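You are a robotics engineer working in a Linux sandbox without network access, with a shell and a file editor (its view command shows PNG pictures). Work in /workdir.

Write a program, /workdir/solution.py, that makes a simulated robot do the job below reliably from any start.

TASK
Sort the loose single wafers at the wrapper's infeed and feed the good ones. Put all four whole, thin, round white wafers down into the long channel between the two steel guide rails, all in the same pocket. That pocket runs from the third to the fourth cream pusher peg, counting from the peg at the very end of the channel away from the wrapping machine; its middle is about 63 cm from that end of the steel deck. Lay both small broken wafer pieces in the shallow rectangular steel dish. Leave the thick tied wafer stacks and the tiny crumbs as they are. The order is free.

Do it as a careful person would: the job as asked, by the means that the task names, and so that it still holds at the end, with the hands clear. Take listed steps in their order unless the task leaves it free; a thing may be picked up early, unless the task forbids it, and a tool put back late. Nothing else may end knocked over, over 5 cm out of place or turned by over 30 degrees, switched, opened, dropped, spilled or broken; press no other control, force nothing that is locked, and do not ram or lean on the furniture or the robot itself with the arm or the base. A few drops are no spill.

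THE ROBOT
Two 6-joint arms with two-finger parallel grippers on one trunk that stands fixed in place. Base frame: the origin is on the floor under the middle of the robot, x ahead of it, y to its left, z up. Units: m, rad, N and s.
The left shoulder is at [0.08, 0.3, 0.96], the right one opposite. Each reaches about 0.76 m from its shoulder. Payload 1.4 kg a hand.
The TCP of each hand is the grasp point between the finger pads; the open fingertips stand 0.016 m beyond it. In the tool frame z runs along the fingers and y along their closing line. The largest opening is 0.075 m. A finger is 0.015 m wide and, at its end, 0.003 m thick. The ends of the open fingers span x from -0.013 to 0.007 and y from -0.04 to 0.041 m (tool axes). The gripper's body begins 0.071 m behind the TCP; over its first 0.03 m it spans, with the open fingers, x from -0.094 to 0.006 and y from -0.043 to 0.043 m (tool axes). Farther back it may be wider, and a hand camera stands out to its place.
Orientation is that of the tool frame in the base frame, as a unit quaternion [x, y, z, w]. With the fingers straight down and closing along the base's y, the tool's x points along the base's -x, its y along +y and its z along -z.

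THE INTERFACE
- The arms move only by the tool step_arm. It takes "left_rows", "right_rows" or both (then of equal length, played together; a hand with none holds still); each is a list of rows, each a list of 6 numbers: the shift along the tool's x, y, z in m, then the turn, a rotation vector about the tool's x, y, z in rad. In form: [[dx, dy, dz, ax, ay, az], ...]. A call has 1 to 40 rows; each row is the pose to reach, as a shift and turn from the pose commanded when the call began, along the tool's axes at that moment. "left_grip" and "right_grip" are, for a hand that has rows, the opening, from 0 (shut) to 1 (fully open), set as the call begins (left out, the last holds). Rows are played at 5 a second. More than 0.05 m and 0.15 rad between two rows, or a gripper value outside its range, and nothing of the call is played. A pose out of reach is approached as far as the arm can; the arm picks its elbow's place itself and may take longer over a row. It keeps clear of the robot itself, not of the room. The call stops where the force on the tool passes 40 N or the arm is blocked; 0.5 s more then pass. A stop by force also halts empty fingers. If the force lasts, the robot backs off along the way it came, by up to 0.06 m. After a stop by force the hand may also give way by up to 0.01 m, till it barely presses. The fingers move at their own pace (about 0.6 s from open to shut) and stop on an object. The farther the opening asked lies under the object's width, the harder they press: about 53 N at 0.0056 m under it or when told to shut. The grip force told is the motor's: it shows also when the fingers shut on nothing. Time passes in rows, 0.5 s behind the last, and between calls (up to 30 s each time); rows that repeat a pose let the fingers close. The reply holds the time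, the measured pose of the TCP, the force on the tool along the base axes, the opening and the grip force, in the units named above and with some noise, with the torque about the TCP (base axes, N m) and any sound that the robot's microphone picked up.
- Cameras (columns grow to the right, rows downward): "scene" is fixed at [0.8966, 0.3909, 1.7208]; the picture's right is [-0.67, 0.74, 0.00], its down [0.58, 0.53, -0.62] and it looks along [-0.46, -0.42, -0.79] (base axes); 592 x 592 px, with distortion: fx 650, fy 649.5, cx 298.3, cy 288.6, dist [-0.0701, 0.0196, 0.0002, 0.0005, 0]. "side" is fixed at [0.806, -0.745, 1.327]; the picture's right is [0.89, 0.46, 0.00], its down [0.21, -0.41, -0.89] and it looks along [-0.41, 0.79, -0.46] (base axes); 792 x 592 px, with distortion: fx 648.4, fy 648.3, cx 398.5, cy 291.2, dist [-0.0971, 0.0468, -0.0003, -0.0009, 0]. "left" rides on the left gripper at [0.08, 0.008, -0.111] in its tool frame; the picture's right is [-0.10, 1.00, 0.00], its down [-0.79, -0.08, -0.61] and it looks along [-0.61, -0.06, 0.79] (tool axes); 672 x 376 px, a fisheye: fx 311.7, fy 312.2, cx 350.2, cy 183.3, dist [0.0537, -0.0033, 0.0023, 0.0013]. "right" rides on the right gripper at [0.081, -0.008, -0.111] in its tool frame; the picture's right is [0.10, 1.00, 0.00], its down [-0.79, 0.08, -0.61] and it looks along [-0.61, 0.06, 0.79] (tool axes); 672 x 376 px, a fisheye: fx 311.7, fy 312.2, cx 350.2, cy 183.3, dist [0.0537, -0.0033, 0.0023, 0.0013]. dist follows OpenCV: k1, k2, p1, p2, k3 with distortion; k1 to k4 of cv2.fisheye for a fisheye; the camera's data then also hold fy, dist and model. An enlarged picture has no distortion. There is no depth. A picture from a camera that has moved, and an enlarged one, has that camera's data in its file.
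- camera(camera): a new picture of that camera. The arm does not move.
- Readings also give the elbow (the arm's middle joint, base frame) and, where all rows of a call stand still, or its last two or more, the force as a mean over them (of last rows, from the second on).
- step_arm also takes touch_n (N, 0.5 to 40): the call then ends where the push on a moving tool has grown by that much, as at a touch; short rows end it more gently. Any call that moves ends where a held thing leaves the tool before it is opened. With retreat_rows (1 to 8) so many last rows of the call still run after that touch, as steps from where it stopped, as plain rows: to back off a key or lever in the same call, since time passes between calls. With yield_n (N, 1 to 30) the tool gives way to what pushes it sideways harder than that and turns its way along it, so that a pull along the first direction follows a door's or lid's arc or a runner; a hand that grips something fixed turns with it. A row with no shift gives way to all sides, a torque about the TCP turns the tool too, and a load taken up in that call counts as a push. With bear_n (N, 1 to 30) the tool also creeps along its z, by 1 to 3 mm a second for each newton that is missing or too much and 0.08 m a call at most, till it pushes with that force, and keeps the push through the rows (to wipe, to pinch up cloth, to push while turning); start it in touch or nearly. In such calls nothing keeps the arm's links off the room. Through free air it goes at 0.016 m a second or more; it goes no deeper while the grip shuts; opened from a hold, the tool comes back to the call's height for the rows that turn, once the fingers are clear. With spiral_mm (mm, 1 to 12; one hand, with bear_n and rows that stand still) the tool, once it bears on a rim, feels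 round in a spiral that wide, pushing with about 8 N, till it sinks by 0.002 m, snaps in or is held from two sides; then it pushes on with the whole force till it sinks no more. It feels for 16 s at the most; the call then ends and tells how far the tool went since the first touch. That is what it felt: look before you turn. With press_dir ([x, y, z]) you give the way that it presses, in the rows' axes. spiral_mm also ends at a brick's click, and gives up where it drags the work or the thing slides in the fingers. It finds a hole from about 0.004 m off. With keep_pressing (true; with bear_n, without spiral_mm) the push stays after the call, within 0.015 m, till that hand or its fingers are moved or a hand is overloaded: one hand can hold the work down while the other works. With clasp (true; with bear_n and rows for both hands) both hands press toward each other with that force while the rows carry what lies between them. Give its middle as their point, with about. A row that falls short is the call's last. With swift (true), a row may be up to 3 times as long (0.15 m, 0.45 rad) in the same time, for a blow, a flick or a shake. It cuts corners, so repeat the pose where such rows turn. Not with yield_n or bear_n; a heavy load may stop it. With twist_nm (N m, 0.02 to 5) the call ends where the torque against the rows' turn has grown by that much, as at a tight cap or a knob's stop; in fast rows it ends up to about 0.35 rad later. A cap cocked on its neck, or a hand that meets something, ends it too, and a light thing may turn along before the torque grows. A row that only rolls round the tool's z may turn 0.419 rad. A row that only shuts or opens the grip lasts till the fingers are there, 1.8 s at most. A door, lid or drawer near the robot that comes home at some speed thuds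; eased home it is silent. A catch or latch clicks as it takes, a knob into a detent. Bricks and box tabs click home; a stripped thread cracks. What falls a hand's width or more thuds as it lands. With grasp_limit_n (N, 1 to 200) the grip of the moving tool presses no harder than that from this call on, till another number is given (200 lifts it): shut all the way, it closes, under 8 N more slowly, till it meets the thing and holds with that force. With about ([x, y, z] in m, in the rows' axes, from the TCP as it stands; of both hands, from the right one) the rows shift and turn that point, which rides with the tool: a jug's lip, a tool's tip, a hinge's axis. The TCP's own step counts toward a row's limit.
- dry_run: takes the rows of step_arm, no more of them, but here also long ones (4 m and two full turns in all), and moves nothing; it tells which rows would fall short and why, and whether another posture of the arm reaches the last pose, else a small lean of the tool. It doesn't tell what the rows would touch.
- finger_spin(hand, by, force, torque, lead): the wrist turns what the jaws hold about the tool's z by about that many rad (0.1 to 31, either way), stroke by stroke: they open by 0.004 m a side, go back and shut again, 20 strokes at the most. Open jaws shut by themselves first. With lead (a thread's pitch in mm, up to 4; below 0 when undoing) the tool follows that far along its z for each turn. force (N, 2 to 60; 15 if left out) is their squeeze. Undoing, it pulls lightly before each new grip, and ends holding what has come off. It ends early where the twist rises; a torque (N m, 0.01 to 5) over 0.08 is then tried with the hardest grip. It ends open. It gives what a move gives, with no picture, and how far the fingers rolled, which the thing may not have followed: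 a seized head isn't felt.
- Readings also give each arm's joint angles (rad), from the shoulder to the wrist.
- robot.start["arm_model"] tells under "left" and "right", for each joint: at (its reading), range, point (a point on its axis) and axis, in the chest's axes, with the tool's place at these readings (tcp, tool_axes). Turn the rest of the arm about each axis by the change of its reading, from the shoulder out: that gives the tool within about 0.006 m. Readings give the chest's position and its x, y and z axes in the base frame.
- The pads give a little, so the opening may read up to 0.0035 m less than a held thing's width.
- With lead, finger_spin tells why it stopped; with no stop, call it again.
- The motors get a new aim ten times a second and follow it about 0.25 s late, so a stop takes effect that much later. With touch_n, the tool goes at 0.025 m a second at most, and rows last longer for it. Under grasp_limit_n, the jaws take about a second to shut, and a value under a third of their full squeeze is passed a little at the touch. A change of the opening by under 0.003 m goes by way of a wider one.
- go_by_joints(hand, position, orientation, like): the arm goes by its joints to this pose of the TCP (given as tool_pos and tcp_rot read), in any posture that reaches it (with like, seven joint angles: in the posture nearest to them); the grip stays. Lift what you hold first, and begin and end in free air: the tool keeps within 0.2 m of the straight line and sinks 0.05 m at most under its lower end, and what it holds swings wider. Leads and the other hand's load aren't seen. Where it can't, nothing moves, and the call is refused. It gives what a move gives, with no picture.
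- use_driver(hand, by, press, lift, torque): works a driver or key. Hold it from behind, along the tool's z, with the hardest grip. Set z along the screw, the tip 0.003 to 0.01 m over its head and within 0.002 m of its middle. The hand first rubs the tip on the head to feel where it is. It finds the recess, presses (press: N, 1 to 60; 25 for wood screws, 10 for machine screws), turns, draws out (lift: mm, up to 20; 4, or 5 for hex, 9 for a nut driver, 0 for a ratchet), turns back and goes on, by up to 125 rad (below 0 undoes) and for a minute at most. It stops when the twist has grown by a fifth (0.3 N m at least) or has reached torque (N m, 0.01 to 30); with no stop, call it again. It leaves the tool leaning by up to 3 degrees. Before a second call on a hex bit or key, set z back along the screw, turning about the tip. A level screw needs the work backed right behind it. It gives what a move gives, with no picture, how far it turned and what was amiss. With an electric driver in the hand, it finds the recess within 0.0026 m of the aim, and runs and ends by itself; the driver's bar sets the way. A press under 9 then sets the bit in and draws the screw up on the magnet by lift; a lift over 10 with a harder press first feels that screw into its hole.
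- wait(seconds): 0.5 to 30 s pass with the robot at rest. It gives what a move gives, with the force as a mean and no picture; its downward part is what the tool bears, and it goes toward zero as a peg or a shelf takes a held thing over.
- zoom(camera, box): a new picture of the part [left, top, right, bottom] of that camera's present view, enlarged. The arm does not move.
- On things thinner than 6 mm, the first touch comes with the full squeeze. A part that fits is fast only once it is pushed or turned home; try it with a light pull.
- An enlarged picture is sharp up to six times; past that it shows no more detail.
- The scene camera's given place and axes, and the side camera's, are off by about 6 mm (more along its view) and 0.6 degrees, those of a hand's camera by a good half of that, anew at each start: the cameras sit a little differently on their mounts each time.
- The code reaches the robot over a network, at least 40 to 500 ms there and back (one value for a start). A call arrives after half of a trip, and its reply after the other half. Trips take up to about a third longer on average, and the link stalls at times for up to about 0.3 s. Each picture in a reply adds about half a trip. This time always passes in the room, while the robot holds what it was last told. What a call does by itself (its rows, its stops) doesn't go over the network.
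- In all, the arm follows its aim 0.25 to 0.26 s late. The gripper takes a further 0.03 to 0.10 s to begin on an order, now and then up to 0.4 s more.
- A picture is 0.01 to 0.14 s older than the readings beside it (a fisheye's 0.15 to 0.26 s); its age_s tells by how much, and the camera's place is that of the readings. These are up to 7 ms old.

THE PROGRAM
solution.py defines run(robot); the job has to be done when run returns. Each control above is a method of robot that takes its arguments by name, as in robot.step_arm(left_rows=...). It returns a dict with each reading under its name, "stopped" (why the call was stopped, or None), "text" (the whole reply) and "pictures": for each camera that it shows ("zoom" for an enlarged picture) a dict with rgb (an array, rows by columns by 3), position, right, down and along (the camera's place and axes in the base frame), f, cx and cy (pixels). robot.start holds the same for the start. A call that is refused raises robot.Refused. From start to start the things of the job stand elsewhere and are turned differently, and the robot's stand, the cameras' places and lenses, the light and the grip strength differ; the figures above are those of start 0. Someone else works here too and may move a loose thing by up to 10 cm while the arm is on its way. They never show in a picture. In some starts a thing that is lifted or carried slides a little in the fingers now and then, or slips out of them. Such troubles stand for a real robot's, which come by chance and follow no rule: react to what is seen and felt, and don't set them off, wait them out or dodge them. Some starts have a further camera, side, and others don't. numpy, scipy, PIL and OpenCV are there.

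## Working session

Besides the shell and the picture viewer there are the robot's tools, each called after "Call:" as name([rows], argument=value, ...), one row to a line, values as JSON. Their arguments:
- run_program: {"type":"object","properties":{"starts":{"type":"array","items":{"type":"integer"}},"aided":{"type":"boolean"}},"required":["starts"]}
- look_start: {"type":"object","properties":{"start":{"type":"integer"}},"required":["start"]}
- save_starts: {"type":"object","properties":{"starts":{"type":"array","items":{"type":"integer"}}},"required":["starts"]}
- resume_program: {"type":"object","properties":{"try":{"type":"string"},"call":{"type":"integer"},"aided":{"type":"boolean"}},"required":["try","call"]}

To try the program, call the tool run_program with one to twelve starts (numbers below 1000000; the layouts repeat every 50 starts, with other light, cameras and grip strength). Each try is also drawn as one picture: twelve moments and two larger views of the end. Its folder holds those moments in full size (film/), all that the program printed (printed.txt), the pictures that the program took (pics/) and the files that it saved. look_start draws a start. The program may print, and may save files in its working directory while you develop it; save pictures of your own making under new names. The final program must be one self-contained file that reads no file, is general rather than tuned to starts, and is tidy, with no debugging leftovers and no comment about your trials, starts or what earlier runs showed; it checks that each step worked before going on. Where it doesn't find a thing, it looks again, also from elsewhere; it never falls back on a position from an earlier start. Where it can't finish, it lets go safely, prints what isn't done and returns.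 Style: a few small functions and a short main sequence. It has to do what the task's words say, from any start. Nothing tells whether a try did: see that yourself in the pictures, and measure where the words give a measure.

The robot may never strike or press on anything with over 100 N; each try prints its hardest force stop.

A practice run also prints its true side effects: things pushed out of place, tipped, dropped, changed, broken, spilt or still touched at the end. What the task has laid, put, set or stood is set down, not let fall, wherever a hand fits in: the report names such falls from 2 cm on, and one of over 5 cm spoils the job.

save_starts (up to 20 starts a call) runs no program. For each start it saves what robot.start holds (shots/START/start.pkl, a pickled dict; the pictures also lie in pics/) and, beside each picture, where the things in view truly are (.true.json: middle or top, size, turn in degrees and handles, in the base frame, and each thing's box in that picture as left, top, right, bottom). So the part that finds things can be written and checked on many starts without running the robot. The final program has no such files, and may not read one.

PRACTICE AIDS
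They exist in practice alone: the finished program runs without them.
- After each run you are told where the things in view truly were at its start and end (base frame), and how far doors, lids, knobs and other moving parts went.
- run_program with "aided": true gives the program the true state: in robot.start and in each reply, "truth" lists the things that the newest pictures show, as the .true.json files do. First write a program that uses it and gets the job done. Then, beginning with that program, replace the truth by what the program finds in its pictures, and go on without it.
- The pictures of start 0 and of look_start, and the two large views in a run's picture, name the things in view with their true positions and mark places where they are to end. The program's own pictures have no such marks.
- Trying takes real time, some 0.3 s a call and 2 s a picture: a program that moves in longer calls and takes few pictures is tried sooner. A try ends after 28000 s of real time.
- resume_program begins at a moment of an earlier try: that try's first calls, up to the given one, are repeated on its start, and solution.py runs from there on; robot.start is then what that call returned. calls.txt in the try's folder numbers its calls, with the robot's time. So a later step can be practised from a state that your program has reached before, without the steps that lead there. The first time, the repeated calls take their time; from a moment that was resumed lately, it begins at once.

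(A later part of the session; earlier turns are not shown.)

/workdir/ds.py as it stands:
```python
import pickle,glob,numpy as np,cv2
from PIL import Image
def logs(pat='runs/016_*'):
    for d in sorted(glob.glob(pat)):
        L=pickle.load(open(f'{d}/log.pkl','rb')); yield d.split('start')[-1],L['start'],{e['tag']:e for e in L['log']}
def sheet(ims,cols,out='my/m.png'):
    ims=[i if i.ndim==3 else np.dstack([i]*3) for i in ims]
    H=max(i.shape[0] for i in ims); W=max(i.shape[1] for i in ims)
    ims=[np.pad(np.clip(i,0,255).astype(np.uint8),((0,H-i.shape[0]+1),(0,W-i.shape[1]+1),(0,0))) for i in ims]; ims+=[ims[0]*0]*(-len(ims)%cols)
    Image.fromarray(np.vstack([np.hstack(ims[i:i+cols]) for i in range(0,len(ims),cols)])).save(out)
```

```bash
cd /workdir; cat src/p3*.py src/p4*.py src/p5*.py src/p6*.py
```

```text
def find_mount(views):
    """How far a hand's camera sits from its given place (tool axes), from the outline of the open fingertips."""
    outline = [(x, 0.0375, 0.016, 0, -1, 0) for x in np.linspace(-0.003, 0.006, 8)]
    outline += [(0.007, y, 0.016, 1, 0, 0) for y in (0.0385, 0.039, 0.0395)]
    outline += [(0.007, 0.0405 + 0.14 * s, 0.016 - s, 0.5, 0.8, 0) for s in np.linspace(0.002, 0.024, 10)]
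    outline = np.concatenate([outline, np.multiply(outline, [1, -1, 1] * 2)])
    view = views[-1].correct(np.zeros(6), np.zeros(3))
    light = np.mean([np.log(each.grey + 10) for each in views], 0)
    best = np.zeros(3)
    for step, blur in ((0.0012, 0.0011), (0.0003, 0.0006)):
        shifts = best + step * np.mgrid[-10:11, -10:11, -12:13].reshape(3, -1).T
        edge = outline[:, :3] - shifts[:, None]
        outer, inner = (view.sample(view.tcp + (edge + side * blur * outline[:, 3:]) @ view.tool.T, light)
                        for side in (1, -1))
        best = shifts[np.tanh((outer - inner) / 0.5).sum(1).argmax()]
    return best


def find_pieces(view, low, high, z):
    """Broken pieces: plain white convex patches of a fitting size with a sharp edge all round, best first."""
    step = 0.0007
    points = grid(low, high, z, step)
    grey = view.sample(points) * view.sees(points)
    found = []
    for level in np.arange(90, 250, 8):
        for contour in cv2.findContours((grey > level).astype(np.uint8), cv2.RETR_LIST, cv2.CHAIN_APPROX_NONE)[0]:
            area = cv2.contourArea(contour)
            if not 0.0006 < area * step ** 2 < 0.0014 or area < 0.88 * cv2.contourArea(cv2.convexHull(contour)):
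                continue
            outline = points[contour[:, 0, 1], contour[:, 0, 0]]
            middle = outline.mean(0)
            sharp, rough = crispness(view, outline, middle)
            if sharp > 0.2 and rough < 0.05 and length(outline - middle).max() < 0.04:
                found.append((sharp, middle, outline))
    found.sort(key=lambda piece: -piece[0])
    return [piece[1:] for i, piece in enumerate(found) if all(length(piece[1] - other[1]) > 0.018 for other in found[:i])]


def find_apex(outline):
    """Where a piece's two straight edges meet: the point from which its outline bulges least either way."""
    count, bulge = len(outline), 0
    for steps in (np.arange(count // 5), -np.arange(count // 5)):
        stretch = outline[(np.arange(count)[:, None] + steps) % count] - outline[:, None]
        bulge += length(np.cross(stretch, stretch[:, -1:])).sum(1)
    return outline[bulge.argmin()]


def find_dish(view, low, high):
    """Middle and yaw of the dish, the rectangle whose sides best follow bright lines in the picture, or None."""
    step, best, least = 0.002, None, 0.45
    for yaw in np.radians(np.arange(-30, 31, 2)):
        middle = np.append(np.add(low, high) / 2, 0)
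        reach = np.subtract(high, low) / 2 + 0.13
        points = middle + grid(-reach, reach, DISH_RIM, step) @ turn(yaw * UP).T
        light = np.log(view.sample(points).clip(0) + 20)
        rows, columns = np.round(DISH_HALF / step).astype(int)
        sides = []
        for axis, (away, along) in enumerate(((rows, columns), (columns, rows))):
            line = light - np.maximum(np.roll(light, 2, axis), np.roll(light, -2, axis))
            line = ndimage.maximum_filter1d(np.tanh(line / 0.15), 3, axis) * view.sees(points)
            line = ndimage.uniform_filter1d(line, 2 * along - 14, 1 - axis)
            sides += [np.roll(line, away, axis), np.roll(line, -away, axis)]
        score = np.sort(sides, 0)[:3].mean(0) * np.all((points[..., :2] > low) & (points[..., :2] < high), -1)
        if score.max() > least:
            best, least = (points.reshape(-1, 3)[score.argmax()], yaw), score.max()
    return best


def follow(view, outline, z):
    """A known outline at the height z, shifted to where it best lies on edges, or None. The face is brighter than
    what lies round it, but for glare; on the near side the lower edge shows as well, light or dark."""
    outline = outline * [1, 1, 0] + z * UP
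    top = outline[::len(outline) // 48]
    inward = np.cross(UP, np.roll(top, 1, 0) - np.roll(top, -1, 0))
    inward *= np.sign(np.sum(inward * (top.mean(0) - top))) / length(inward)[:, None]
    near = np.sum(inward * (top - view.origin), 1) > 0.04
    points, inward = np.concatenate([top, top[near] - THICKNESS * UP]), np.concatenate([inward, inward[near]])
    shifts = grid((-0.014, -0.014), (0.014, 0.014), 0, 0.0005).reshape(-1, 1, 3)
    inner, outer = (view.sample(points + shifts + side * 0.001 * inward) for side in (1, -1))
    edge, face = np.tanh((inner - outer) / 25), np.median(inner[:, :len(top)], 1, keepdims=True)
    either = (points[:, 2] < z) | (outer > face + 30)
    score = np.mean(np.where(either, np.abs(edge), edge) * (inner < face + 60), 1)
    return outline + shifts[score.argmax()] if score.max() > 0.5 else None


def roundness(view, place):
    """The largest share of a level wafer's rim, of as much as the rails leave in view, that shows near a place."""
    sight = (view.origin - place) * (RAIL_TOP - place[2]) / (view.origin[2] - place[2])
    spokes = SPOKES[np.abs(RADIUS * SPOKES[:, 0] + sight[0]) < RAIL_INNER]
    middles = grid(place[:2] - 0.035, place[:2] + 0.035, place[2], 0.001).reshape(-1, 1, 3)
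    inner, outer = (view.sample(middles + (RADIUS + side * 0.0015) * spokes) for side in (-1, 1))
    return np.mean(inner - outer > 0.12 * (inner + 10), 1).max()


def lenient(misfit, usual):
    """Shrinks a group of misfits that is far over the usual size, so that one bad sighting pulls little."""
    size = np.mean((misfit / usual) ** 2) + 1e-9
    return misfit * np.sqrt(np.log1p(size) / size)


def fit_error(arm, view, wafers, known=(), pegs=()):
    """Adjusts the arm's error until the wafers' rims are level circles of the right size at their known places
    and the pegs stand a pitch apart along y. Returns the corrected wafers and pegs."""
    trust = [1 if not known or index in dict(known) else 0.05 for index in range(len(wafers))]
    rims = [(view.rays(rim), 2 * noise / share, middle[2]) for (middle, rim, noise), share in zip(wafers, trust)]
    tops = view.rays(np.reshape(pegs, (-1, 3)))

    def misfit(values):
        error, middles = values[:6], values[6:].reshape(-1, 2)
        view.correct(error, arm.mount)
        terms = [(error - arm.prior) / arm.doubt]
        for (rays, noise, z), middle in zip(rims, middles):
            terms.append(lenient((length(view.land(rays, z)[:, :2] - middle) - RADIUS) / noise, 0.5))
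        for index, place in known:
            terms.append(lenient((middles[index] - place[:2]) / 0.0012, 1.4))
        if len(tops):
            row = view.land(tops, PEG_TOP)[:, :2] - np.outer(range(len(tops)), [0, PEG_PITCH])
            terms.append((row - row.mean(0)).ravel() / 0.001)
        return np.concatenate(terms)

    values = least_squares(misfit, np.concatenate([arm.error] + [wafer[0][:2] for wafer in wafers]), x_scale=0.01).x
    arm.error = values[:6]
    view.correct(arm.error, arm.mount)
    middles = [np.append(middle, rim[2]) for middle, rim in zip(values[6:].reshape(-1, 2), rims)]
    return middles, view.land(tops, PEG_TOP)


# ---------------------------------------------------------------- moving

class Missed(Exception):
    """A thing was not where it had been seen, was not gripped, or left the fingers."""


def facing(yaw, tilt):
    """Tool axes with level jaws, the fingers leaning by tilt from straight down toward the heading yaw."""
    return turn(yaw * UP) @ turn([0, -tilt, 0]) @ np.diag([-1.0, 1.0, -1.0])


def heading(yaw):
    return np.array([np.cos(yaw), np.sin(yaw), 0.0])


def at_height(place, z):
    return np.append(place[:2], z)


class Arm:
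    """An arm, steered by the lower corner of its fingertips and turned as its yaw and tilt say. Its readings are off
    by an error (a shift in the base's axes and a turn in the tool's), which is learnt from its pictures."""

    def __init__(self, robot, side):
        self.robot, self.side = robot, side
        self.shoulder = np.array([0.06, 0.3 if side == "left" else -0.3, 0.96])
        self.error, self.prior, self.doubt = np.zeros(6), np.zeros(6), FIRST_DOUBT
        self.mount, self.open_views, self.learnt_twist = np.zeros(3), [], np.inf
        self.yaw, self.tilt, self.load, self.tried = 0.0, 0.0, 0.0, np.zeros(0)
        self.read(robot.start)
        self.home = self.tip

    def read(self, reply):
        self.read_tcp = np.array(reply[self.side + "_tool_pos"])
        self.read_tool = Rotation.from_quat(reply[self.side + "_tcp_rot"]).as_matrix()
        self.opening, self.stopped = reply[self.side + "_gripper_width"], reply.get("stopped")

    @property
    def tool(self):
        return self.read_tool @ turn(self.error[3:])

    @property
    def tip(self):
        return self.read_tcp + self.error[:3] + self.tool @ TIP

    @property
    def twist(self):
        """How far the hand is turned out of the arm's plane. The error changes with it."""
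        return self.yaw - self.bearing(self.tip)

    def bearing(self, place):
        return np.arctan2(*(place - self.shoulder)[1::-1])

    def easy_yaw(self, place):
        return self.bearing(place) / 2

    def posture(self, tcp, tool):
        """How far the wrist is from the shoulder in a pose, and how far it is bent down."""
        joint = tcp - tool @ [0.0438, 0, 0.1665] - self.shoulder
        link = np.arctan2(tool[2, 2], tool[:, 2] @ heading(np.arctan2(joint[1], joint[0])))
        out, up = length(joint[:2]) - 0.02 - 0.074 * np.cos(link), joint[2] - 0.074 * np.sin(link)
        span = np.hypot(out, up)
        return span, np.arctan2(up, out) - np.arccos(min((span ** 2 - 0.0062) / (0.504 * span), 1)) - link

    def reaches(self, tip, tool):
        """Whether the pose leaves the wrist short of its stop and the elbow short of straight. The larger the arm's
        error, the more bend the elbow has to keep for the readings to stay true."""
        tcp = tip - tool @ TIP - self.error[:3]
        span, bend = self.posture(tcp, tool @ turn(-self.error[3:]))
        return bend < 1.72 and span + 1.2 * abs(span - self.posture(tcp, tool)[0]) < 0.513

    def least_tilt(self, tip, yaw, least):
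        """The least tilt, from the given one on, with which a place is reached; infinite if there is none."""
        tilts = np.arange(least, np.radians(78), np.radians(0.5))
        return next((tilt for tilt in tilts if self.reaches(tip, facing(yaw, tilt))), np.inf)

    def step(self, shift, spin, pace, rest, **options):
        """Moves on from the last command by a shift and a turn in the base's axes, and checks that the load is held."""
        way = np.concatenate([self.read_tool.T @ shift, self.read_tool.T @ spin])
        count = int(min(max(length(shift) / pace, length(spin) / 0.12), 39 - rest)) + 1
        options[self.side + "_rows"] = [(way * min(1, (row + 1) / count)).tolist() for row in range(count + rest)]
        self.read(self.robot.step_arm(**options))
        if self.opening < self.load:
            self.load = 0.0
            raise Missed("it left the fingers")

    def steer(self, tip, pace=0.04, rest=1):
        """One step toward a place, with more tilt where the reach needs it."""
        tilt = self.least_tilt(tip, self.yaw, self.tilt)
        tool = facing(self.yaw, tilt if tilt < np.inf else self.tilt)
        spin = Rotation.from_matrix(tool @ self.tool.T).as_rotvec()
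        self.step(tip - self.tip - (tool - self.tool) @ TIP, spin, pace, rest)

    def move(self, tip, within=0.01, pace=0.04):
        """Goes to a place, and makes up for what the soft joints fall short by."""
        for _ in range(4):
            self.steer(tip, pace, rest=2)
            if length(tip - self.tip) < within:
                break

    def feel(self, place, way, doubt=0.01, force=TOUCH_FORCE):
        """Creeps along a way until the hand bears lightly on something. Tells whether that is near the given place."""
        for _ in range(5):
            before = self.tip
            self.step(0 * UP, 0 * UP, 1, 8, bear_n=force, press_dir=(self.read_tool.T @ way).tolist())
            beyond = (self.tip - place) @ way
            if beyond > doubt or ((self.tip - before) @ way < 0.012 and not self.stopped):
                break
        return abs(beyond) < doubt

    def glide(self, place):
        """Goes to a place on the surface that the fingertips rest on. They would jam on it, so they keep just clear."""
        self.steer(self.tip + 0.005 * UP)
        for _ in range(24):
            miss, height = at_height(place - self.tip, 0), self.tip[2] - place[2]
            if length(miss) < 0.0012:
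                break
            stride = min(1, 0.004 / length(miss)) if 0.0005 < height < 0.0032 else 0
            self.steer(self.tip + stride * miss + (0.0018 - height) * UP)
        self.feel(place, -UP)

    def grip(self, opening, force=OPEN_FORCE, rest=7):
        self.load = 0.0
        self.step(0 * UP, 0 * UP, 1, rest, grasp_limit_n=force, **{self.side + "_grip": min(opening / OPEN, 1.0)})

    def hold(self, width):
        """Closes to somewhat under a width, so that a miss pushes nothing far, and checks that the fingers stop short."""
        self.grip(width - 0.009, WAFER_FORCE if width > 0.06 else PIECE_FORCE, 12)
        if not width - 0.005 < self.opening < width + 0.005:
            raise Missed("the fingers did not get it")
        self.load = width - 0.0075

    def withdraw(self):
        """Lets go where the hand is, rises clear of the rails and the dish, and opens."""
        held = self.opening
        self.grip(held + 0.01)
        if self.opening < min(held + 0.005, OPEN - 0.0007):   # the jaws can stick on so short a way
            self.grip(held - 0.009)
            self.grip(held + 0.01)
        self.move(at_height(self.tip, max(self.tip[2], RAIL_TOP + 0.03)), pace=0.01)
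        if self.opening < OPEN - 0.001:
            self.grip(OPEN)

    def picture(self):
        for _ in range(4):   # a picture is older than the readings, so the arm has to be at rest
            before = self.tip
            self.read(self.robot.wait(seconds=0.5))
            if length(self.tip - before) < 0.001:
                break
        picture = self.robot.camera(camera=self.side)["pictures"][self.side]
        view = HandView(picture, self.read_tcp, self.read_tool)
        if len(self.open_views) < 3 and self.opening > OPEN - 0.001:
            self.open_views.append(view)
            self.mount = find_mount(self.open_views)
        return view.correct(self.error, self.mount)
```

```bash
cd /workdir; cat src/p7*.py
```

```text
# ---------------------------------------------------------------- keeping track

class Unfinished(Exception):
    """Something that the job needs cannot be found."""


class Table:
    """What is known of the infeed: the pocket, the dish, the pieces, and the wafers, which also serve as landmarks."""

    def __init__(self, front):
        self.pocket, self.dish, self.wafers, self.pieces = None, None, [], []
        self.low, self.high = (front + 0.03, -0.6), (front + 0.26, 0.65)

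    def forget(self, place):
        self.wafers = [wafer for wafer in self.wafers if length(wafer - place) > 0.04]

    def from_dish(self, place):
        """How far outside the dish's rim a place lies."""
        if self.dish is None:
            return np.inf
        middle, yaw = self.dish
        return np.max(np.abs((place - middle) @ turn(yaw * UP))[:2] - DISH_HALF)

    def on_deck(self, place):
        """Whether a place lies on the open deck, short of the dish, whose glare can pass for a wafer."""
        return self.dish is None or (self.from_dish(place) > 0 and place[1] < self.dish[0][1])

    def room(self, place, own):
        """How far a place on the deck is from the dish, the rail and the loose things but the one to be picked."""
        things = [length((place - thing)[:2]) - size for kind, size in ((self.wafers, RADIUS), (self.pieces, 0.02))
                  for thing in kind if length(thing - own) > 0.025]
        return min(self.from_dish(place) - 0.008, self.pocket[0] - RAIL_OUTER - 0.015 - place[0], *things)


def look(arm, table):
    """Takes a picture, corrects the arm by the wafers in it and notes where they lie. Returns it and them."""
    view, change = arm.picture(), min(abs(arm.twist - arm.learnt_twist), 1)
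    arm.doubt = LATER_DOUBT + change * (FIRST_DOUBT - LATER_DOUBT)
    for lost in (True, False, False) if change > 0.5 else (False, False):
        wafers = [wafer for wafer in find_wafers(view, table.low, table.high, DECK + THICKNESS) if table.on_deck(wafer[0])]
        known = [(index, place) for index, wafer in enumerate(wafers) for place in table.wafers
                 if not lost and length(place - wafer[0]) < 0.04]
        middles, _ = fit_error(arm, view, wafers, known)
    for middle in middles:
        if all(length(middle - place) > 0.005 for place in table.wafers):
            table.forget(middle)
            table.wafers.append(middle)
    if len(middles) > 1:
        arm.learnt_twist = arm.twist
    arm.prior = arm.error
    return view, middles


def rise_to(arm, x, y, z=1.06, tilt=20):
    """Takes the hand to a place high over the deck's front edge, from where its camera overlooks the deck."""
    arm.yaw, arm.tilt = 0.0, np.radians(tilt)
    arm.move(np.array([x, y, z]))


def park(arm):
    rise_to(arm, *arm.home[:2])


def find_pocket(arm):
    """Surveys the wafers and the row of pegs, from one place after another."""
    for y in (-0.22, -0.27, -0.17, -0.32, -0.12, -0.37):
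        table = Table(arm.home[0])
        rise_to(arm, arm.home[0] + 0.02, y)
        _, wafers = look(arm, table)
        if not wafers:
            continue
        row = np.median(wafers, 0)[0]
        rise_to(arm, row - 0.13, y, 1.14, tilt=24)
        view, _ = look(arm, table)
        pegs = find_pegs(view, (row + 0.08, -0.9), (row + 0.32, 0.3))
        wafers = find_wafers(view, table.low, table.high, DECK + THICKNESS)
        if pegs is not None and len(wafers) > 1:
            arm.prior, arm.doubt = np.zeros(6), FIRST_DOUBT
            table.wafers, pegs = fit_error(arm, view, wafers, pegs=pegs[1:])
            arm.prior = arm.error
            x, y, _ = pegs.mean(0)
            table.pocket = np.array([x, y + PEG_PITCH / 2, DECK])
            table.low, table.high = (x - DECK_FRONT - 0.02, -0.6), (x - RAIL_OUTER, 0.65)
            return table
    raise Unfinished("the pocket was not found")


def overlook(arm, table, offset):
    """Looks at the deck from above, so far along it from the pocket."""
    rise_to(arm, table.pocket[0] - 0.335, table.pocket[1] + offset)
    return look(arm, table)


# ---------------------------------------------------------------- picking and setting down

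def hover(arm, table, place, yaw):
    """Looks at a place on the deck from close by."""
    arm.yaw, arm.tilt = yaw, np.radians(25)
    arm.move(place - 0.035 * heading(arm.yaw) + 0.045 * UP)
    return look(arm, table)


def plan_grip(arm, table, outline, through, least):
    """Yaw, tilt, place and width of a grip by a wafer's middle or a piece's apex. It has to meet the outline at its
    outermost points, best along a straight edge: on slanting edges a thin thing squirts out. The fingertips need
    room, the camera a view past the dish, and a grip that has just failed is avoided."""
    middle, plans = outline.mean(0), []
    for swing in np.radians(range(-56, 57, 4)):
        yaw = arm.easy_yaw(middle) + swing
        along, across, _ = ((outline - through) @ turn(yaw * UP)).T
        width, chord = np.ptp(across), np.ptp(across[np.abs(along) < 0.002])
        place = through + turn(yaw * UP) @ [0.25 * along.mean(), across.min() + width / 2, 0]
        tilt = arm.least_tilt(place + 0.015 * UP, yaw, least)
        if tilt > np.radians(52):
            continue
        place -= np.interp(tilt, np.radians([19, 28]), [0.0027, 0]) * heading(yaw)   # upright pads reach further ahead
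        reach = min(width + 0.02, OPEN) / 2 + 0.003
        corners = [place + turn(yaw * UP) @ [x, y, 0] for x in (-0.015, 0.005) for y in (-reach, reach)]
        room = min(table.room(corner, middle) for corner in corners)
        hidden = table.from_dish(place - (0.02 + 0.1 * tilt) * heading(yaw)) < 0
        grip = 2 * (width - chord) - 0.15 * abs(along.mean()) + 0.004 * np.sum(np.abs(arm.tried - yaw) < 0.2)
        ease = 0.003 * abs(swing) + 0.015 * (tilt - least) + 2 * max(0.006 - room, 0) + 0.006 * hidden
        plans.append((grip + ease, yaw, tilt, place, width))
    if not plans:
        raise Missed("it is out of reach")
    return min(plans, key=lambda plan: plan[0])[1:]


def rehearse(arm, table, yaw, tilt, place):
    """Learns the arm's error for a grip, from a look at the wafers with the wrist turned just as far."""
    twist = yaw - arm.bearing(place)
    if table.wafers and abs(twist - arm.learnt_twist) > 0.15:
        beside = max(wafer[1] for wafer in table.wafers) + 0.05 - 0.07 * twist
        stand = np.array([table.pocket[0] - 0.36, max(beside, -0.04), 1.0])
        arm.yaw, arm.tilt = arm.bearing(stand) + twist, tilt
        arm.move(stand)
        look(arm, table)


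def pick(arm, outline, yaw, tilt, place, width):
    """Grips a thin thing with the fingertips down on the deck, and lifts it. A whole wafer leaves the open fingers
    no room to come down beside it, so they come down short of it and glide in."""
    arm.yaw, arm.tilt = yaw, min(arm.least_tilt(place + 0.015 * UP, yaw, tilt), tilt + 0.15)
    arm.tried = np.append(arm.tried, yaw)
    start = place - (0.022 if width > 0.06 else 0) * heading(yaw)
    if width < 0.06:
        arm.move(start + 0.045 * UP)
        arm.grip(width + 0.02)
    arm.move(start + 0.012 * UP, 0.004, 0.008)
    if not arm.feel(start - THICKNESS * UP, -UP):
        raise Missed("the fingertips did not find the deck")
    for _ in range(5):
        seen = follow(arm.picture(), outline, arm.tip[2] - TIP_ROUNDING + THICKNESS)
        if seen is None:
            raise Missed("it is no longer there")
        place, outline = at_height(place + seen[0] - outline[0], arm.tip[2]), seen
        if length((place - arm.tip) @ turn(yaw * UP) / [0.002, 0.0035, 1]) < 1:
            break
        arm.glide(place)
    note("pinch", place)
    arm.hold(width)
    arm.move(arm.tip + 0.02 * UP, pace=0.008)
    arm.tried = np.zeros(0)
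    note("lift")


def set_down(arm, spot, clear):
    """Carries the load at a clear height to a spot on the deck or in the dish, and lets go once it rests there."""
    arm.move(at_height(arm.tip, clear), pace=0.015)
    arm.yaw = arm.easy_yaw(spot)
    arm.move(at_height(spot, clear), pace=0.025)
    note("overdish")
    arm.move(spot + 0.014 * UP, 0.004, 0.01)
    arm.feel(spot, -UP)
    note("set")
    arm.withdraw()


# ---------------------------------------------------------------- the broken pieces

def loose_pieces(view, table):
    """The pieces in a picture that lie on the deck, outside the dish."""
    pieces = find_pieces(view, table.low, table.high, DECK + THICKNESS)
    return [(middle, outline) for middle, outline in pieces
            if table.on_deck(middle) and all(length(middle - wafer) > RADIUS for wafer in table.wafers)]


def seek_piece(arm, table, expected):
    """Finds the dish and a piece outside it. While one is expected, it looks from one place after another."""
    table.dish, x, y = None, *table.pocket[:2]
    for offset in (0.32, 0.24, 0.4, 0.16, 0.05):
        view, _ = overlook(arm, table, offset)
        if table.dish is None:
            table.dish = find_dish(view, (x - 0.28, y + 0.1), (x - 0.15, y + 0.6))
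            table.wafers = [wafer for wafer in table.wafers if table.on_deck(wafer)]
        table.pieces = [middle for middle, _ in loose_pieces(view, table)] if table.dish else []
        if table.pieces:
            return max(table.pieces, key=lambda middle: middle[1])
        if table.dish and not expected:
            break
    return None


def bin_piece(arm, table, place, side):
    view, _ = hover(arm, table, place, arm.easy_yaw(place))
    outline = next((outline for middle, outline in loose_pieces(view, table) if length(middle - place) < 0.025), None)
    if outline is None:
        raise Missed("it is no longer there")
    plan = plan_grip(arm, table, outline, find_apex(outline), np.radians(15))
    rehearse(arm, table, *plan[:3])
    pick(arm, outline, *plan)
    middle, yaw = table.dish
    set_down(arm, at_height(middle, DISH_FLOOR) + side * 0.035 * heading(yaw + np.pi / 2), DISH_RIM + 0.04)


def clear_pieces(arm, table):
    """Lays the broken pieces in the dish. Returns how many are left over."""
    left = PIECES
    overlook(arm, table, 0.16)
    for _ in range(PIECES + RETRIES):
        place = seek_piece(arm, table, left > 0)
        if place is None:
            break
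        try:
            bin_piece(arm, table, place, (-1) ** left)
            left -= 1
        except Missed as miss:
            print(f"A piece was missed: {miss}.")
            arm.withdraw()
    park(arm)
    return max(left, place is not None)


# ---------------------------------------------------------------- the whole wafers

def plan_release(arm, pocket):
    """The pose in which the arm gets the fingertips deepest into the pocket, past the near rail's edge and with
    the camera clear of the deck. They stay short of the middle, so that a slanting wafer falls flat without
    catching the far rail. Returns the fingertips' place, the yaw and the tilt."""
    plans = [(np.inf, pocket + UP, 0, 0)]
    yaws, tilts = np.radians(range(-24, 25, 3)), np.radians(range(55, 72))
    for short, aside, yaw, tilt in itertools.product((0.008, 0.014, 0.02), (0, 0.025, 0.045), yaws, tilts):
        edge = RAIL_TOP - (RAIL_INNER - short - 0.039 * abs(np.sin(yaw))) / np.cos(yaw) / np.tan(tilt)
        camera = DECK + 0.026 + 0.076 * np.sin(tilt) - 0.142 * np.cos(tilt)
        tip = at_height(pocket + [-short, aside * np.sign(arm.shoulder[1]), 0], max(edge, camera))
        if arm.reaches(tip, facing(yaw, tilt)):
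            plans.append((tip[2] + 0.005 * abs(yaw) + 0.05 * aside + 0.3 * short, tip, yaw, tilt))
    return min(plans, key=lambda plan: plan[0])[1:]


def feel_rail(arm, pocket):
    """The arm's error when it leans into the pocket, from light touches on the near rail's top and outer face."""
    tip, arm.yaw, _ = plan_release(arm, pocket)
    arm.tilt, arm.error = np.radians(55), arm.error * [1, 0, 1, 1, 1, 1]
    for y in tip[1] + np.array([0, 0.03, -0.03]):
        top = np.array([pocket[0] - 0.07, y, RAIL_TOP + TIP_ROUNDING])
        face = np.array([pocket[0] - RAIL_OUTER - 0.013 * np.cos(arm.tilt) * np.cos(arm.yaw), y, 0.906])
        arm.move(top + 0.05 * UP)
        arm.grip(0)
        arm.move(top + 0.03 * UP, 0.005, 0.02)
        if not arm.feel(top, -UP, 0.025):
            continue
        arm.error[2] += top[2] - arm.tip[2]
        for place in (top + 0.03 * UP, face + [-0.04, 0, 0.04]):
            arm.move(place)
        arm.move(face - [0.033, 0, 0], 0.005, 0.02)
        felt, miss = arm.feel(face, heading(0), 0.025), face[0] - arm.tip[0]
        arm.move(face + [-0.04, 0, 0.04])
        if felt:
            arm.grip(OPEN)
            return arm.error + [miss, 0, 0, 0, 0, 0]
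    raise Unfinished("the guide rail was not felt")


def pick_wafer(arm, table, place, least):
    _, seen = hover(arm, table, place, plan_grip(arm, table, place + RIM, place, least)[0])
    table.forget(place)
    seen = [middle for middle in seen if length(middle - place) < 0.02]
    if not seen:
        raise Missed("it is no longer there")
    pick(arm, seen[0] + RIM, *plan_grip(arm, table, seen[0] + RIM, seen[0], least))


def hand_over(helper, arm, table, place, spot):
    """Has the other arm lay a wafer on a spot where the arm that feeds the pocket can pick it."""
    park(arm)
    try:
        pick_wafer(helper, table, place, helper.least_tilt(spot, helper.easy_yaw(spot), np.radians(25)))
        set_down(helper, spot, DECK + 0.025)
    except Missed:
        helper.withdraw()
    overlook(helper, table, -table.pocket[1])
    park(helper)


def lay_wafer(arm, pocket, tip, yaw, tilt):
    """Takes the wafer over the rail and down the middle of the channel, its near edge first: aslant it has room to
    spare. Below the rail's top it is drawn back toward the rail, and let go when the hand can sink no further."""
    over = np.array([pocket[0] + 0.003, tip[1], RAIL_TOP + 0.03])
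    before = over - [RAIL_OUTER + RADIUS + 0.025, 0, 0]
    arm.yaw = yaw
    arm.move(at_height(before, DECK + 0.025), pace=0.025)
    arm.tilt = tilt
    arm.move(before, pace=0.025)
    note("held")
    arm.move(over, 0.005, 0.025)
    note("over")
    arm.move(at_height(over, max(RAIL_TOP + 0.005, tip[2] + 0.02)), 0.004, 0.01)
    arm.move(tip + 0.008 * UP, 0.003, 0.005)
    if not arm.feel(tip, -UP):   # its edge rests on something: a firmer push turns it in the fingers
        arm.feel(tip, -UP, force=3 * TOUCH_FORCE)
    note("down")
    arm.withdraw()
    arm.move(before)
    note("away")


def lies_flat(robot, place):
    """Whether the scene camera shows a wafer lying level in the channel near a place."""
    scene = View(robot.start["pictures"]["scene"])
    around = np.clip(scene.pixels(place + 2.5 * RIM), 0, np.array(scene.grey.shape[::-1]) - 1)
    zoom = robot.zoom(camera="scene", box=[*around.min(0).tolist(), *around.max(0).tolist()])
    note("flat", None, roundness(View(zoom["pictures"]["zoom"]), place))
    return roundness(View(zoom["pictures"]["zoom"]), place) > 0.72


def nudge(arm, pocket, y):
    """Slides the fingertips over the near rail's top, to push off a wafer that leans on its edge."""
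    top = np.array([pocket[0] - 0.075, y, RAIL_TOP])
    arm.move(top + 0.03 * UP)
    arm.grip(0.02)
    arm.move(top + 0.015 * UP, 0.004, 0.008)
    if arm.feel(top, -UP):
        arm.glide(np.array([pocket[0] - 0.028, y, arm.tip[2]]))
    arm.withdraw()
    arm.move(top + [-0.1, 0, 0.03])


def seek_wafers(arms, table, expected):
    """Looks over the deck for wafers; while one is expected, from one place after another."""
    for arm in arms:
        for y in (0.05, 0.3, 0.17)[:2 + expected]:
            if not table.wafers and (expected or arm is arms[0] or arm.side == "right"):
                overlook(arm, table, y * np.sign(arm.shoulder[1]) - table.pocket[1])
        park(arm)


def feed_wafers(arms, table):
    """Lays the whole wafers in the pocket, one on another. Returns how many are not known to lie flat in it."""
    arm, helper = sorted(arms, key=lambda arm: plan_release(arm, table.pocket)[0][2] + 0.002 * (arm.side == "left"))
    overlook(arm, table, 0.1 * np.sign(arm.shoulder[1]) - table.pocket[1])
    pocket = table.pocket
    arm.error = leaning = feel_rail(arm, pocket)
    tip, yaw, tilt = plan_release(arm, pocket)
    slant = np.arccos((RAIL_INNER - 0.002 - pocket[0] + tip[0]) / RADIUS)   # at which a wafer just clears the rail
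    note("plan", None, tip, yaw, tilt, arm, pocket)
    laid, stack = 0, np.array([pocket[0], tip[1], DECK])
    between = np.array([pocket[0] - 0.215, 0.02 * np.sign(arm.shoulder[1]), DECK])
    for _ in range(2 * WAFERS + RETRIES):
        arm.error = arm.prior
        if not table.wafers:
            seek_wafers((arm, helper), table, laid < WAFERS)
        if not table.wafers:
            break
        place = min(table.wafers, key=lambda place: abs(place[1] - tip[1]))
        if arm.least_tilt(place, arm.easy_yaw(place), 0) > np.radians(40) and length(place - between) > 0.04:
            hand_over(helper, arm, table, place, between)
            continue
        try:
            pick_wafer(arm, table, place, max(tilt - slant, np.radians(22)))
            arm.error = leaning
            lay_wafer(arm, pocket, tip, yaw, tilt)
        except Missed as miss:
            print(f"A wafer was missed: {miss}.")
            arm.withdraw()
            if arm.tip[0] < pocket[0] - RAIL_INNER:
                continue
            arm.move(arm.tip - [0.17, 0, 0])
        laid += 1
        if not lies_flat(arm.robot, stack + laid * THICKNESS * UP):
            nudge(arm, pocket, tip[1])
    park(arm)
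    return max(WAFERS - laid, len(table.wafers), not lies_flat(arm.robot, stack + laid * THICKNESS * UP))


def let_go(arm):
    """Sets down whatever the hand holds, and takes the hand clear."""
    if arm.load:
        arm.load = 0.0
        arm.feel(at_height(arm.tip, DECK), -UP)
    arm.withdraw()
    park(arm)


def run(robot):
    right, left = arms = Arm(robot, "right"), Arm(robot, "left")
    pieces, wafers = PIECES, WAFERS
    try:
        park(right)
        park(left)
        table = find_pocket(right)
        park(right)
        pieces = clear_pieces(left, table)
        wafers = feed_wafers(arms, table)
    except (Unfinished, robot.Refused) as trouble:
        print(f"Stopping: {trouble}.")
        for arm in arms:
            let_go(arm)
    if pieces:
        print(f"Not done: {pieces:d} of the broken pieces may not be in the dish.")
    if wafers:
        print(f"Not done: {wafers:d} of the whole wafers may not lie in the pocket.")
    if not pieces and not wafers:
        print("Done: the whole wafers lie in the pocket and the broken pieces in the dish.")
```

```bash
cd /workdir; cat e21.py; cat dbg.py; cat lv.py; cat runs/039_start76/out.txt | head
```

```text
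def run(robot):
    _S["robot"] = p = _Proxy(robot); _S["shots"] = ()
    arm = Arm(p, "right"); arm.error = np.array([-0.0012, 0, 0.0133, 0, np.radians(-3.2), np.radians(-5)])
    def shot():
        for cam, half in (("side", 110), ("scene", 80)):
            v = View(robot.camera(camera=cam)["pictures"][cam]); u = v.pixels(arm.tip - [0.07, 0, 0])
            p.zoom(camera=cam, box=[float(np.clip(x, 0, 591)) for x in (u[0] - half, u[1] - half, u[0] + half, u[1] + half)])
    P(robot.start["right_joint angles"], [j["range"] for j in robot.start.get("arm_model", {}).get("right", {}).get("joints", [])])
    shot()
    for i in range(3):
        arm.step(0.015 * UP, 0 * UP, 0.01, 2); P(_S["last"]["right_joint angles"], _S["last"]["right_moment"], arm.posture(arm.read_tcp, arm.read_tool))
    shot()
    pickle.dump(dict(log=_LOG, start=robot.start), open("log.pkl", "wb"))


# ======== practice wrapper
import pickle, sys, traceback, builtins, time
OFFSETS = [0, 0, 0, 0]
_OUT = open("out.txt", "w"); _LOG = []; _S = {}
def P(*a): builtins.print(*a, file=_OUT, flush=True)
def _ang(R):
    a = Rotation.from_matrix(R @ np.diag([-1., 1, -1])).as_euler("ZXY", degrees=True); return "y%.0f t%.0f r%.1f" % (a[0], -a[2], a[1])
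def print(*a): P("PRINT", *a); builtins.print(*a)
def _mm(v): return "[" + " ".join("%.1f" % (1e3 * x) for x in v) + "]"
def _where():
    f = sys._getframe(2); out = []
    while f and f.f_code.co_name != "run":
        out.append("%s" % f.f_code.co_name); last = f; f = f.f_back
    return "<".join([o for o in out if o not in ("steer", "_s", "feed_wafers", "clear_pieces", "picture", "call")][:2])
def _truth(T, near=None, rel=0):
    out = []
    for t in T or []:
        if t["name"] in ("single sago wafer", "broken wafer"):
            c = np.array(t["centre"])
            if near is None or length(c - near) < 0.06: out.append("%s%s t%s" % (t["name"][0], _mm(c - rel if near is None else c - near), t.get("tilt")))
    return " ".join(out)
class _Proxy:
    def __init__(s, robot): s._r = robot; s.start = robot.start; s.Refused = robot.Refused; s.n = 0
    def __getattr__(s, name):
        def call(**kw):
            r = getattr(s._r, name)(**kw); s.n += 1; _S["last"] = r; _S["n"] = s.n
            if name in ("camera", "zoom"):
                a = _S.get("arms", {}).get(kw["camera"])
                e = dict(tag="%d" % s.n, where=_where(), cam=kw["camera"], pic=list(r["pictures"].values())[0], truth=r.get("truth"))
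                if a: e.update(p=a.read_tcp, R=a.read_tool, error=a.error.copy(), mount=a.mount.copy(), w=a.opening)
                _LOG.append(e)
            return r
        return call
_init = Arm.__init__
def _i(self, robot, side): _init(self, robot, side); _S.setdefault("arms", {})[side] = self
Arm.__init__ = _i
_step = Arm.step
_hold = Arm.hold
def _h(self, width): P("WIDTH %.1f" % (1e3 * width)); _hold(self, width)
Arm.hold = _h
def _s(self, shift, *a, **k):
    try: _step(self, shift, *a, **k)
    finally: _after(self, shift)
def _after(self, shift):
    r = _S["last"]; _S["arm"] = self
    extra = [l[:70] for l in r["text"].split("\n") if any(w in l for w in ("sound", "hear", "reach", "thud"))]
    for t in r.get("truth") or []:
        if t["name"] == "steel wafer dish":
            c = np.array(t["centre"])
            if length(c - _S.setdefault("dish", c)) > 0.0015: extra.append("DISH" + _mm(c - _S["dish"])); _S["dish"] = c
    P("%d %s %s by%s %s %s w%.1f F%s %s %s %s" % (_S["n"], self.side[0], _where(), "[%d %d %d]" % tuple(np.round(1e3 * shift)), _mm(self.tip), _ang(self.tool), 1e3 * self.opening,
      str(np.round(r[self.side + "_wrist_force"]).astype(int).tolist()).replace(",", ""), _truth(r.get("truth"), self.tip), "STOP " + r["stopped"] if r["stopped"] else "", extra or ""))
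Arm.step = _s
_look = look
def look(arm, table, *a, **k):
    t = time.time(); out = _look(arm, table, *a, **k)
    P("%3d LOOK %s %s err%s %s mount%s seen %s (%.1fs)" % (_S["n"], arm.side[0], _where(), _mm(arm.error[:3]), np.degrees(arm.error[3:]).round(1), _mm(arm.mount), " ".join(_mm(m[:2]) for m in out[1]), time.time() - t))
    return out
_fp = find_pocket
def find_pocket(arm):
    t = _fp(arm); P("POCKET", _mm(t.pocket), "wafers", " ".join(_mm(m[:2]) for m in t.wafers), "err", _mm(arm.error[:3]), np.degrees(arm.error[3:]).round(1)); return t
def note(tag, place=None, *more):
    if tag == "plan": P("PLAN", more[3].side, _mm(more[0] - at_height(more[4], DECK)), np.degrees(more[1:3]).round()); return
    if tag == "flat": P("FLAT %.2f" % more[0]); _LOG[-1]["tag"] += "away"; return
    if place is not None: P('AIM', _mm((place - _S['arm'].tip) @ turn(_S['arm'].yaw * UP)))
    if tag == "held" and HELD: _S["arm"].picture(); _LOG[-1]["tag"] += tag
    if tag in _S.get("shots", ()):
        a = _S["arm"]; v = View(_S["robot"].start["pictures"]["scene"]); u = v.pixels(_S["pocket"] if tag == "away" else a.tip)
        _S["robot"].zoom(camera="scene", box=[float(np.clip(x, 0, 591)) for x in (u[0] - 70, u[1] - 70, u[0] + 70, u[1] + 70)]); _LOG[-1]["tag"] += tag
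    P("NOTE", tag, _truth(_S["last"].get("truth"), _S["arm"].tip) if tag not in ("over", "down", "open", "away") else _truth([t for t in _S["last"].get("truth") or [] if "centre" in t and t["centre"][0] > _S["pocket"][0] - .12], None, _S["pocket"]), "tip", _mm(_S["arm"].tip), "w%.1f" % (1e3 * _S["arm"].opening))
_fc = feel_rail
def feel_rail(arm, pocket):
    e = arm.error.copy(); x = _fc(arm, pocket); P("CHANNEL pk%s e%s>%s p%.1f" % (_mm((pocket - _S["pocket"])[:2]), _mm(e[[0, 2]]), _mm(x[[0, 2]]), np.degrees(x[4]))); return x
_run = run
def run(robot):
    _S["robot"] = p = _Proxy(robot); _S["shots"] = SHOTS
    T = robot.start.get("truth") or []
    P("TRUTH", _truth(T), [(t["name"], t.get("top"), t.get("yaw")) for t in T if t["name"] in ("tail feed pocket", "wafer dish")])
    _S["pocket"] = np.array(([t["top"] for t in T if t["name"] == "tail feed pocket"] or [[0, 0, 0]])[0])
    try: _run(p)
    except Exception: P(traceback.format_exc()); builtins.print(traceback.format_exc()[-600:])
    pickle.dump(dict(log=_LOG, start=robot.start), open("log.pkl", "wb"))
SHOTS = (); HELD = False
import pickle,sys,cv2,numpy as np
from ds import sheet
# lv.py cols dir:filter ... ; crops hand pictures round the fingertips
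cols=int(sys.argv[1]); ims=[]
for a in sys.argv[2:]:
    d,f=a.split(':'); L=pickle.load(open(f'runs/{d}/log.pkl','rb'))['log']
    for e in L:
        if any((k.isdigit() and e['tag']==k) or (not k.isdigit() and (k in e['tag'] or e['where'].startswith(k))) for k in f.split(',')):
            im=e['pic']['rgb']
            if e['cam'] in('left','right') and im.shape[1]==672: im=im[::-1,::-1]; im=im[100:330,170:500] if cols>3 else cv2.resize(im,None,fx=.75,fy=.75,interpolation=cv2.INTER_AREA)
            else: im=cv2.resize(im,None,fx=(330 if cols>3 else 500)/im.shape[1],fy=(330 if cols>3 else 500)/im.shape[1],interpolation=cv2.INTER_AREA)
            im=im.copy(); cv2.putText(im,d[-2:]+' '+e['tag'],(3,14),0,0.5,(255,255,0),1); ims.append(im)
sheet(ims,cols)
[0.302, 1.1, 0.0, 0.768, 0.209, 1.808, 0.215] []
3 r  by[0 0 15] [739.6 -121.9 914.5] y2 t64 r-0.6 w75.0 F[-1 -2 -2] s[7.4 0.9 -32.5] t0  
[0.302, 1.108, 0.0, 0.724, 0.267, 1.806, 0.215] [-0.11, -0.02, -0.2] (np.float64(0.5007653927269441), np.float64(0.5039721379833056))
4 r  by[0 0 15] [739.7 -121.8 915.4] y2 t63 r-0.7 w75.0 F[4 1 -4] s[7.3 0.8 -33.4] t0  
[0.302, 1.138, 0.0, 0.649, 0.333, 1.806, 0.216] [-0.27, 0.05, -0.35] (np.float64(0.5056006988813307), np.float64(0.577137235197909))
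5 r  by[0 0 15] [740.1 -121.6 916.5] y2 t62 r-0.9 w75.0 F[12 3 -6] s[6.9 0.6 -34.5] t0  
[0.302, 1.182, 0.0, 0.548, 0.41, 1.806, 0.218] [-0.36, 0.11, -0.45] (np.float64(0.5099005805591619), np.float64(0.648980718724407))
```

```bash
cd /workdir; grep -n "" runs/038_start76/out.txt | awk -F: '{ $1=""; print }' | grep -E "^ (15[5-9]|16[0-9]|17[0-9]) |NOTE (over|down|away)" | head -40; python3 lv.py 2 039_start76:1,2,6,7
```

```text
 NOTE overdish b[-15.1 -10.3 1.1] t4 tip [532.1 308.3 947.9] w31.0
 NOTE overdish b[2.4 -7.9 -0.1] t5 tip [555.6 237.9 946.1] w31.9
 155 r move<lay_wafer by[-8 1 39] [586.2 -118.7 944.7] y3 t63 r-0.2 w72.3 F[4 1 0] s[-7.2 0.7 1.3] t38  
 156 r move<lay_wafer by[-3 -1 10] [583.5 -119.6 957.4] y3 t64 r0.2 w72.3 F[4 1 -1] s[-7.5 1.6 1.6] t40  
 157 r move<lay_wafer by[171 0 -4] [757.7 -117.1 973.7] y3 t73 r0.4 w72.3 F[-2 0 2] s[-10.7 2.1 1.3] t48  
 158 r move<lay_wafer by[-1 -3 -18] [753.5 -120.4 947.6] y3 t70 r-0.5 w72.3 F[-2 0 1] s[-10.5 2.4 1.4] t45  
 159 r move<lay_wafer by[3 0 7] [755.5 -120.8 947.9] y3 t71 r-0.1 w72.3 F[-5 -1 0] s[-10.5 1.8 1.1] t46  
 160 r move<lay_wafer by[1 1 7] [756.1 -120.7 952.0] y3 t71 r-0.1 w72.3 F[-5 -2 -1] s[-10.1 0.7 1.0] t46  
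 NOTE over s[-4.0 -47.0 73.0] t46 tip [756.1 -120.7 952.0] w72.3
 161 r move<lay_wafer by[0 1 -19] [757.2 -119.9 945.1] y3 t71 r0.3 w72.3 F[-7 -1 1] s[-10.2 1.9 1.9] t46  
 162 r move<lay_wafer by[-1 0 -13] [756.3 -120.3 933.7] y3 t70 r0.1 w72.3 F[0 0 2] s[-9.3 1.3 1.3] t45  
 163 r move<lay_wafer by[-16 0 -12] [746.2 -120.6 918.4] y3 t66 r-0.1 w72.3 F[0 0 -1] s[-8.2 -0.4 0.6] t42  
 164 r move<lay_wafer by[-7 1 2] [745.1 -120.4 919.3] y3 t66 r0.4 w72.3 F[6 2 -1] s[-8.1 -0.6 0.7] t43  
 165 r move<lay_wafer by[-6 0 1] [741.4 -120.4 922.5] y3 t65 r0.4 w72.3 F[8 2 0] s[-6.4 -1.6 0.5] t49  
 166 r move<lay_wafer by[-2 0 -2] [740.1 -120.3 923.3] y3 t65 r0.3 w72.3 F[8 2 0] s[-7.1 -0.7 0.7] t52  
 167 r feel<lay_wafer by[0 0 0] [739.5 -120.4 914.3] y3 t65 r0.5 w72.3 F[10 4 3] s[-6.5 -1.6 0.7] t53  
 NOTE down s[-17.0 -49.0 35.0] t53 tip [739.5 -120.4 914.3] w72.3
 168 r grip<withdraw by[0 0 0] [739.5 -120.6 914.3] y3 t65 r0.5 w75.1 F[8 2 2] s[7.5 0.6 -32.3] t0  
 169 r move<withdraw by[0 0 40] [739.4 -121.1 915.9] y3 t64 r-0.0 w75.1 F[4 1 -8] s[7.6 1.1 -33.9] t0  
 170 r move<withdraw by[0 0 39] [739.5 -121.3 918.0] y3 t64 r-0.2 w75.1 F[12 3 -14] s[7.5 1.3 -36.0] t0  
 171 r move<withdraw by[-1 0 36] [742.5 -120.7 917.5] y2 t65 r0.2 w75.1 F[-4 -2 -2] s[4.5 0.7 -35.5] t0 STOP stopped in row 6 (right hand)  the force on the tool passed its limit at 40 N (the readings are from after the stop); the commanded pose is now the measured one 
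 172 r move<withdraw by[-3 0 37] [739.4 -121.6 917.4] y2 t64 r-0.6 w75.1 F[16 6 -6] s[7.6 1.6 -35.4] t0  
 173 r move<lay_wafer by[-156 1 38] [750.9 -117.7 953.5] y2 t72 r1.8 w75.1 F[3 0 3]  STOP stopped in row 2 (right hand)  the force on the tool passed its limit at 48 N (the readings are from after the stop); the commanded pose is now the measured one 
 174 r move<lay_wafer by[-166 -2 3] [579.1 -122.3 935.7] y4 t60 r-1.0 w75.1 F[8 2 -1]   
 175 r move<lay_wafer by[3 2 19] [579.6 -120.1 951.0] y3 t63 r-0.7 w75.1 F[4 2 1]   
 NOTE away s[-3.0 -47.0 2.0] t0 tip [579.6 -120.1 951.0] w75.1
 177 r move<hover by[-48 66 -11] [523.6 -53.1 939.9] y13 t29 r-0.0 w75.1 F[-1 -2 0]   
 178 r move<hover by[-1 2 -11] [520.5 -51.1 926.7] y14 t26 r0.1 w75.1 F[-5 -3 -1] s[34.5 11.1 -44.7] t0  
 NOTE over s[-4.0 -46.0 72.0] t39 s[-3.0 -47.0 2.0] t0 tip [756.0 -120.4 950.3] w72.2
 NOTE down s[-19.0 -50.0 37.0] t58 s[-3.0 -47.0 2.0] t0 tip [736.0 -121.8 915.1] w72.2
 NOTE away s[3.0 -48.0 7.0] t0 s[-3.0 -47.0 2.0] t0 tip [580.5 -119.0 952.5] w75.1
 NOTE over s[3.0 -48.0 7.0] t0 s[-3.0 -47.0 2.0] t0 s[-2.0 -45.0 77.0] t48 tip [757.6 -120.4 953.8] w72.9
 NOTE down s[3.0 -48.0 7.0] t0 s[-3.0 -47.0 2.0] t0 s[-16.0 -48.0 37.0] t53 tip [739.8 -120.0 914.5] w72.9
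 NOTE away s[3.0 -48.0 7.0] t0 s[-3.0 -47.0 2.0] t0 s[-4.0 -52.0 11.0] t0 tip [584.2 -120.6 958.8] w75.2
 NOTE over s[3.0 -48.0 7.0] t0 s[-3.0 -47.0 2.0] t0 s[-4.0 -52.0 11.0] t0 s[-5.0 -44.0 71.0] t47 tip [755.2 -119.4 950.6] w72.9
 NOTE down s[4.0 -48.0 7.0] t1 s[-3.0 -47.0 2.0] t0 s[-15.0 -53.0 34.0] t52 s[-17.0 -48.0 40.0] t52 tip [740.6 -120.3 918.2] w72.9
 NOTE away s[3.0 -48.0 7.0] t0 s[-3.0 -47.0 2.0] t0 s[-2.0 -54.0 11.0] t0 s[0.0 -50.0 16.0] t0 tip [580.3 -120.4 953.6] w74.9
```

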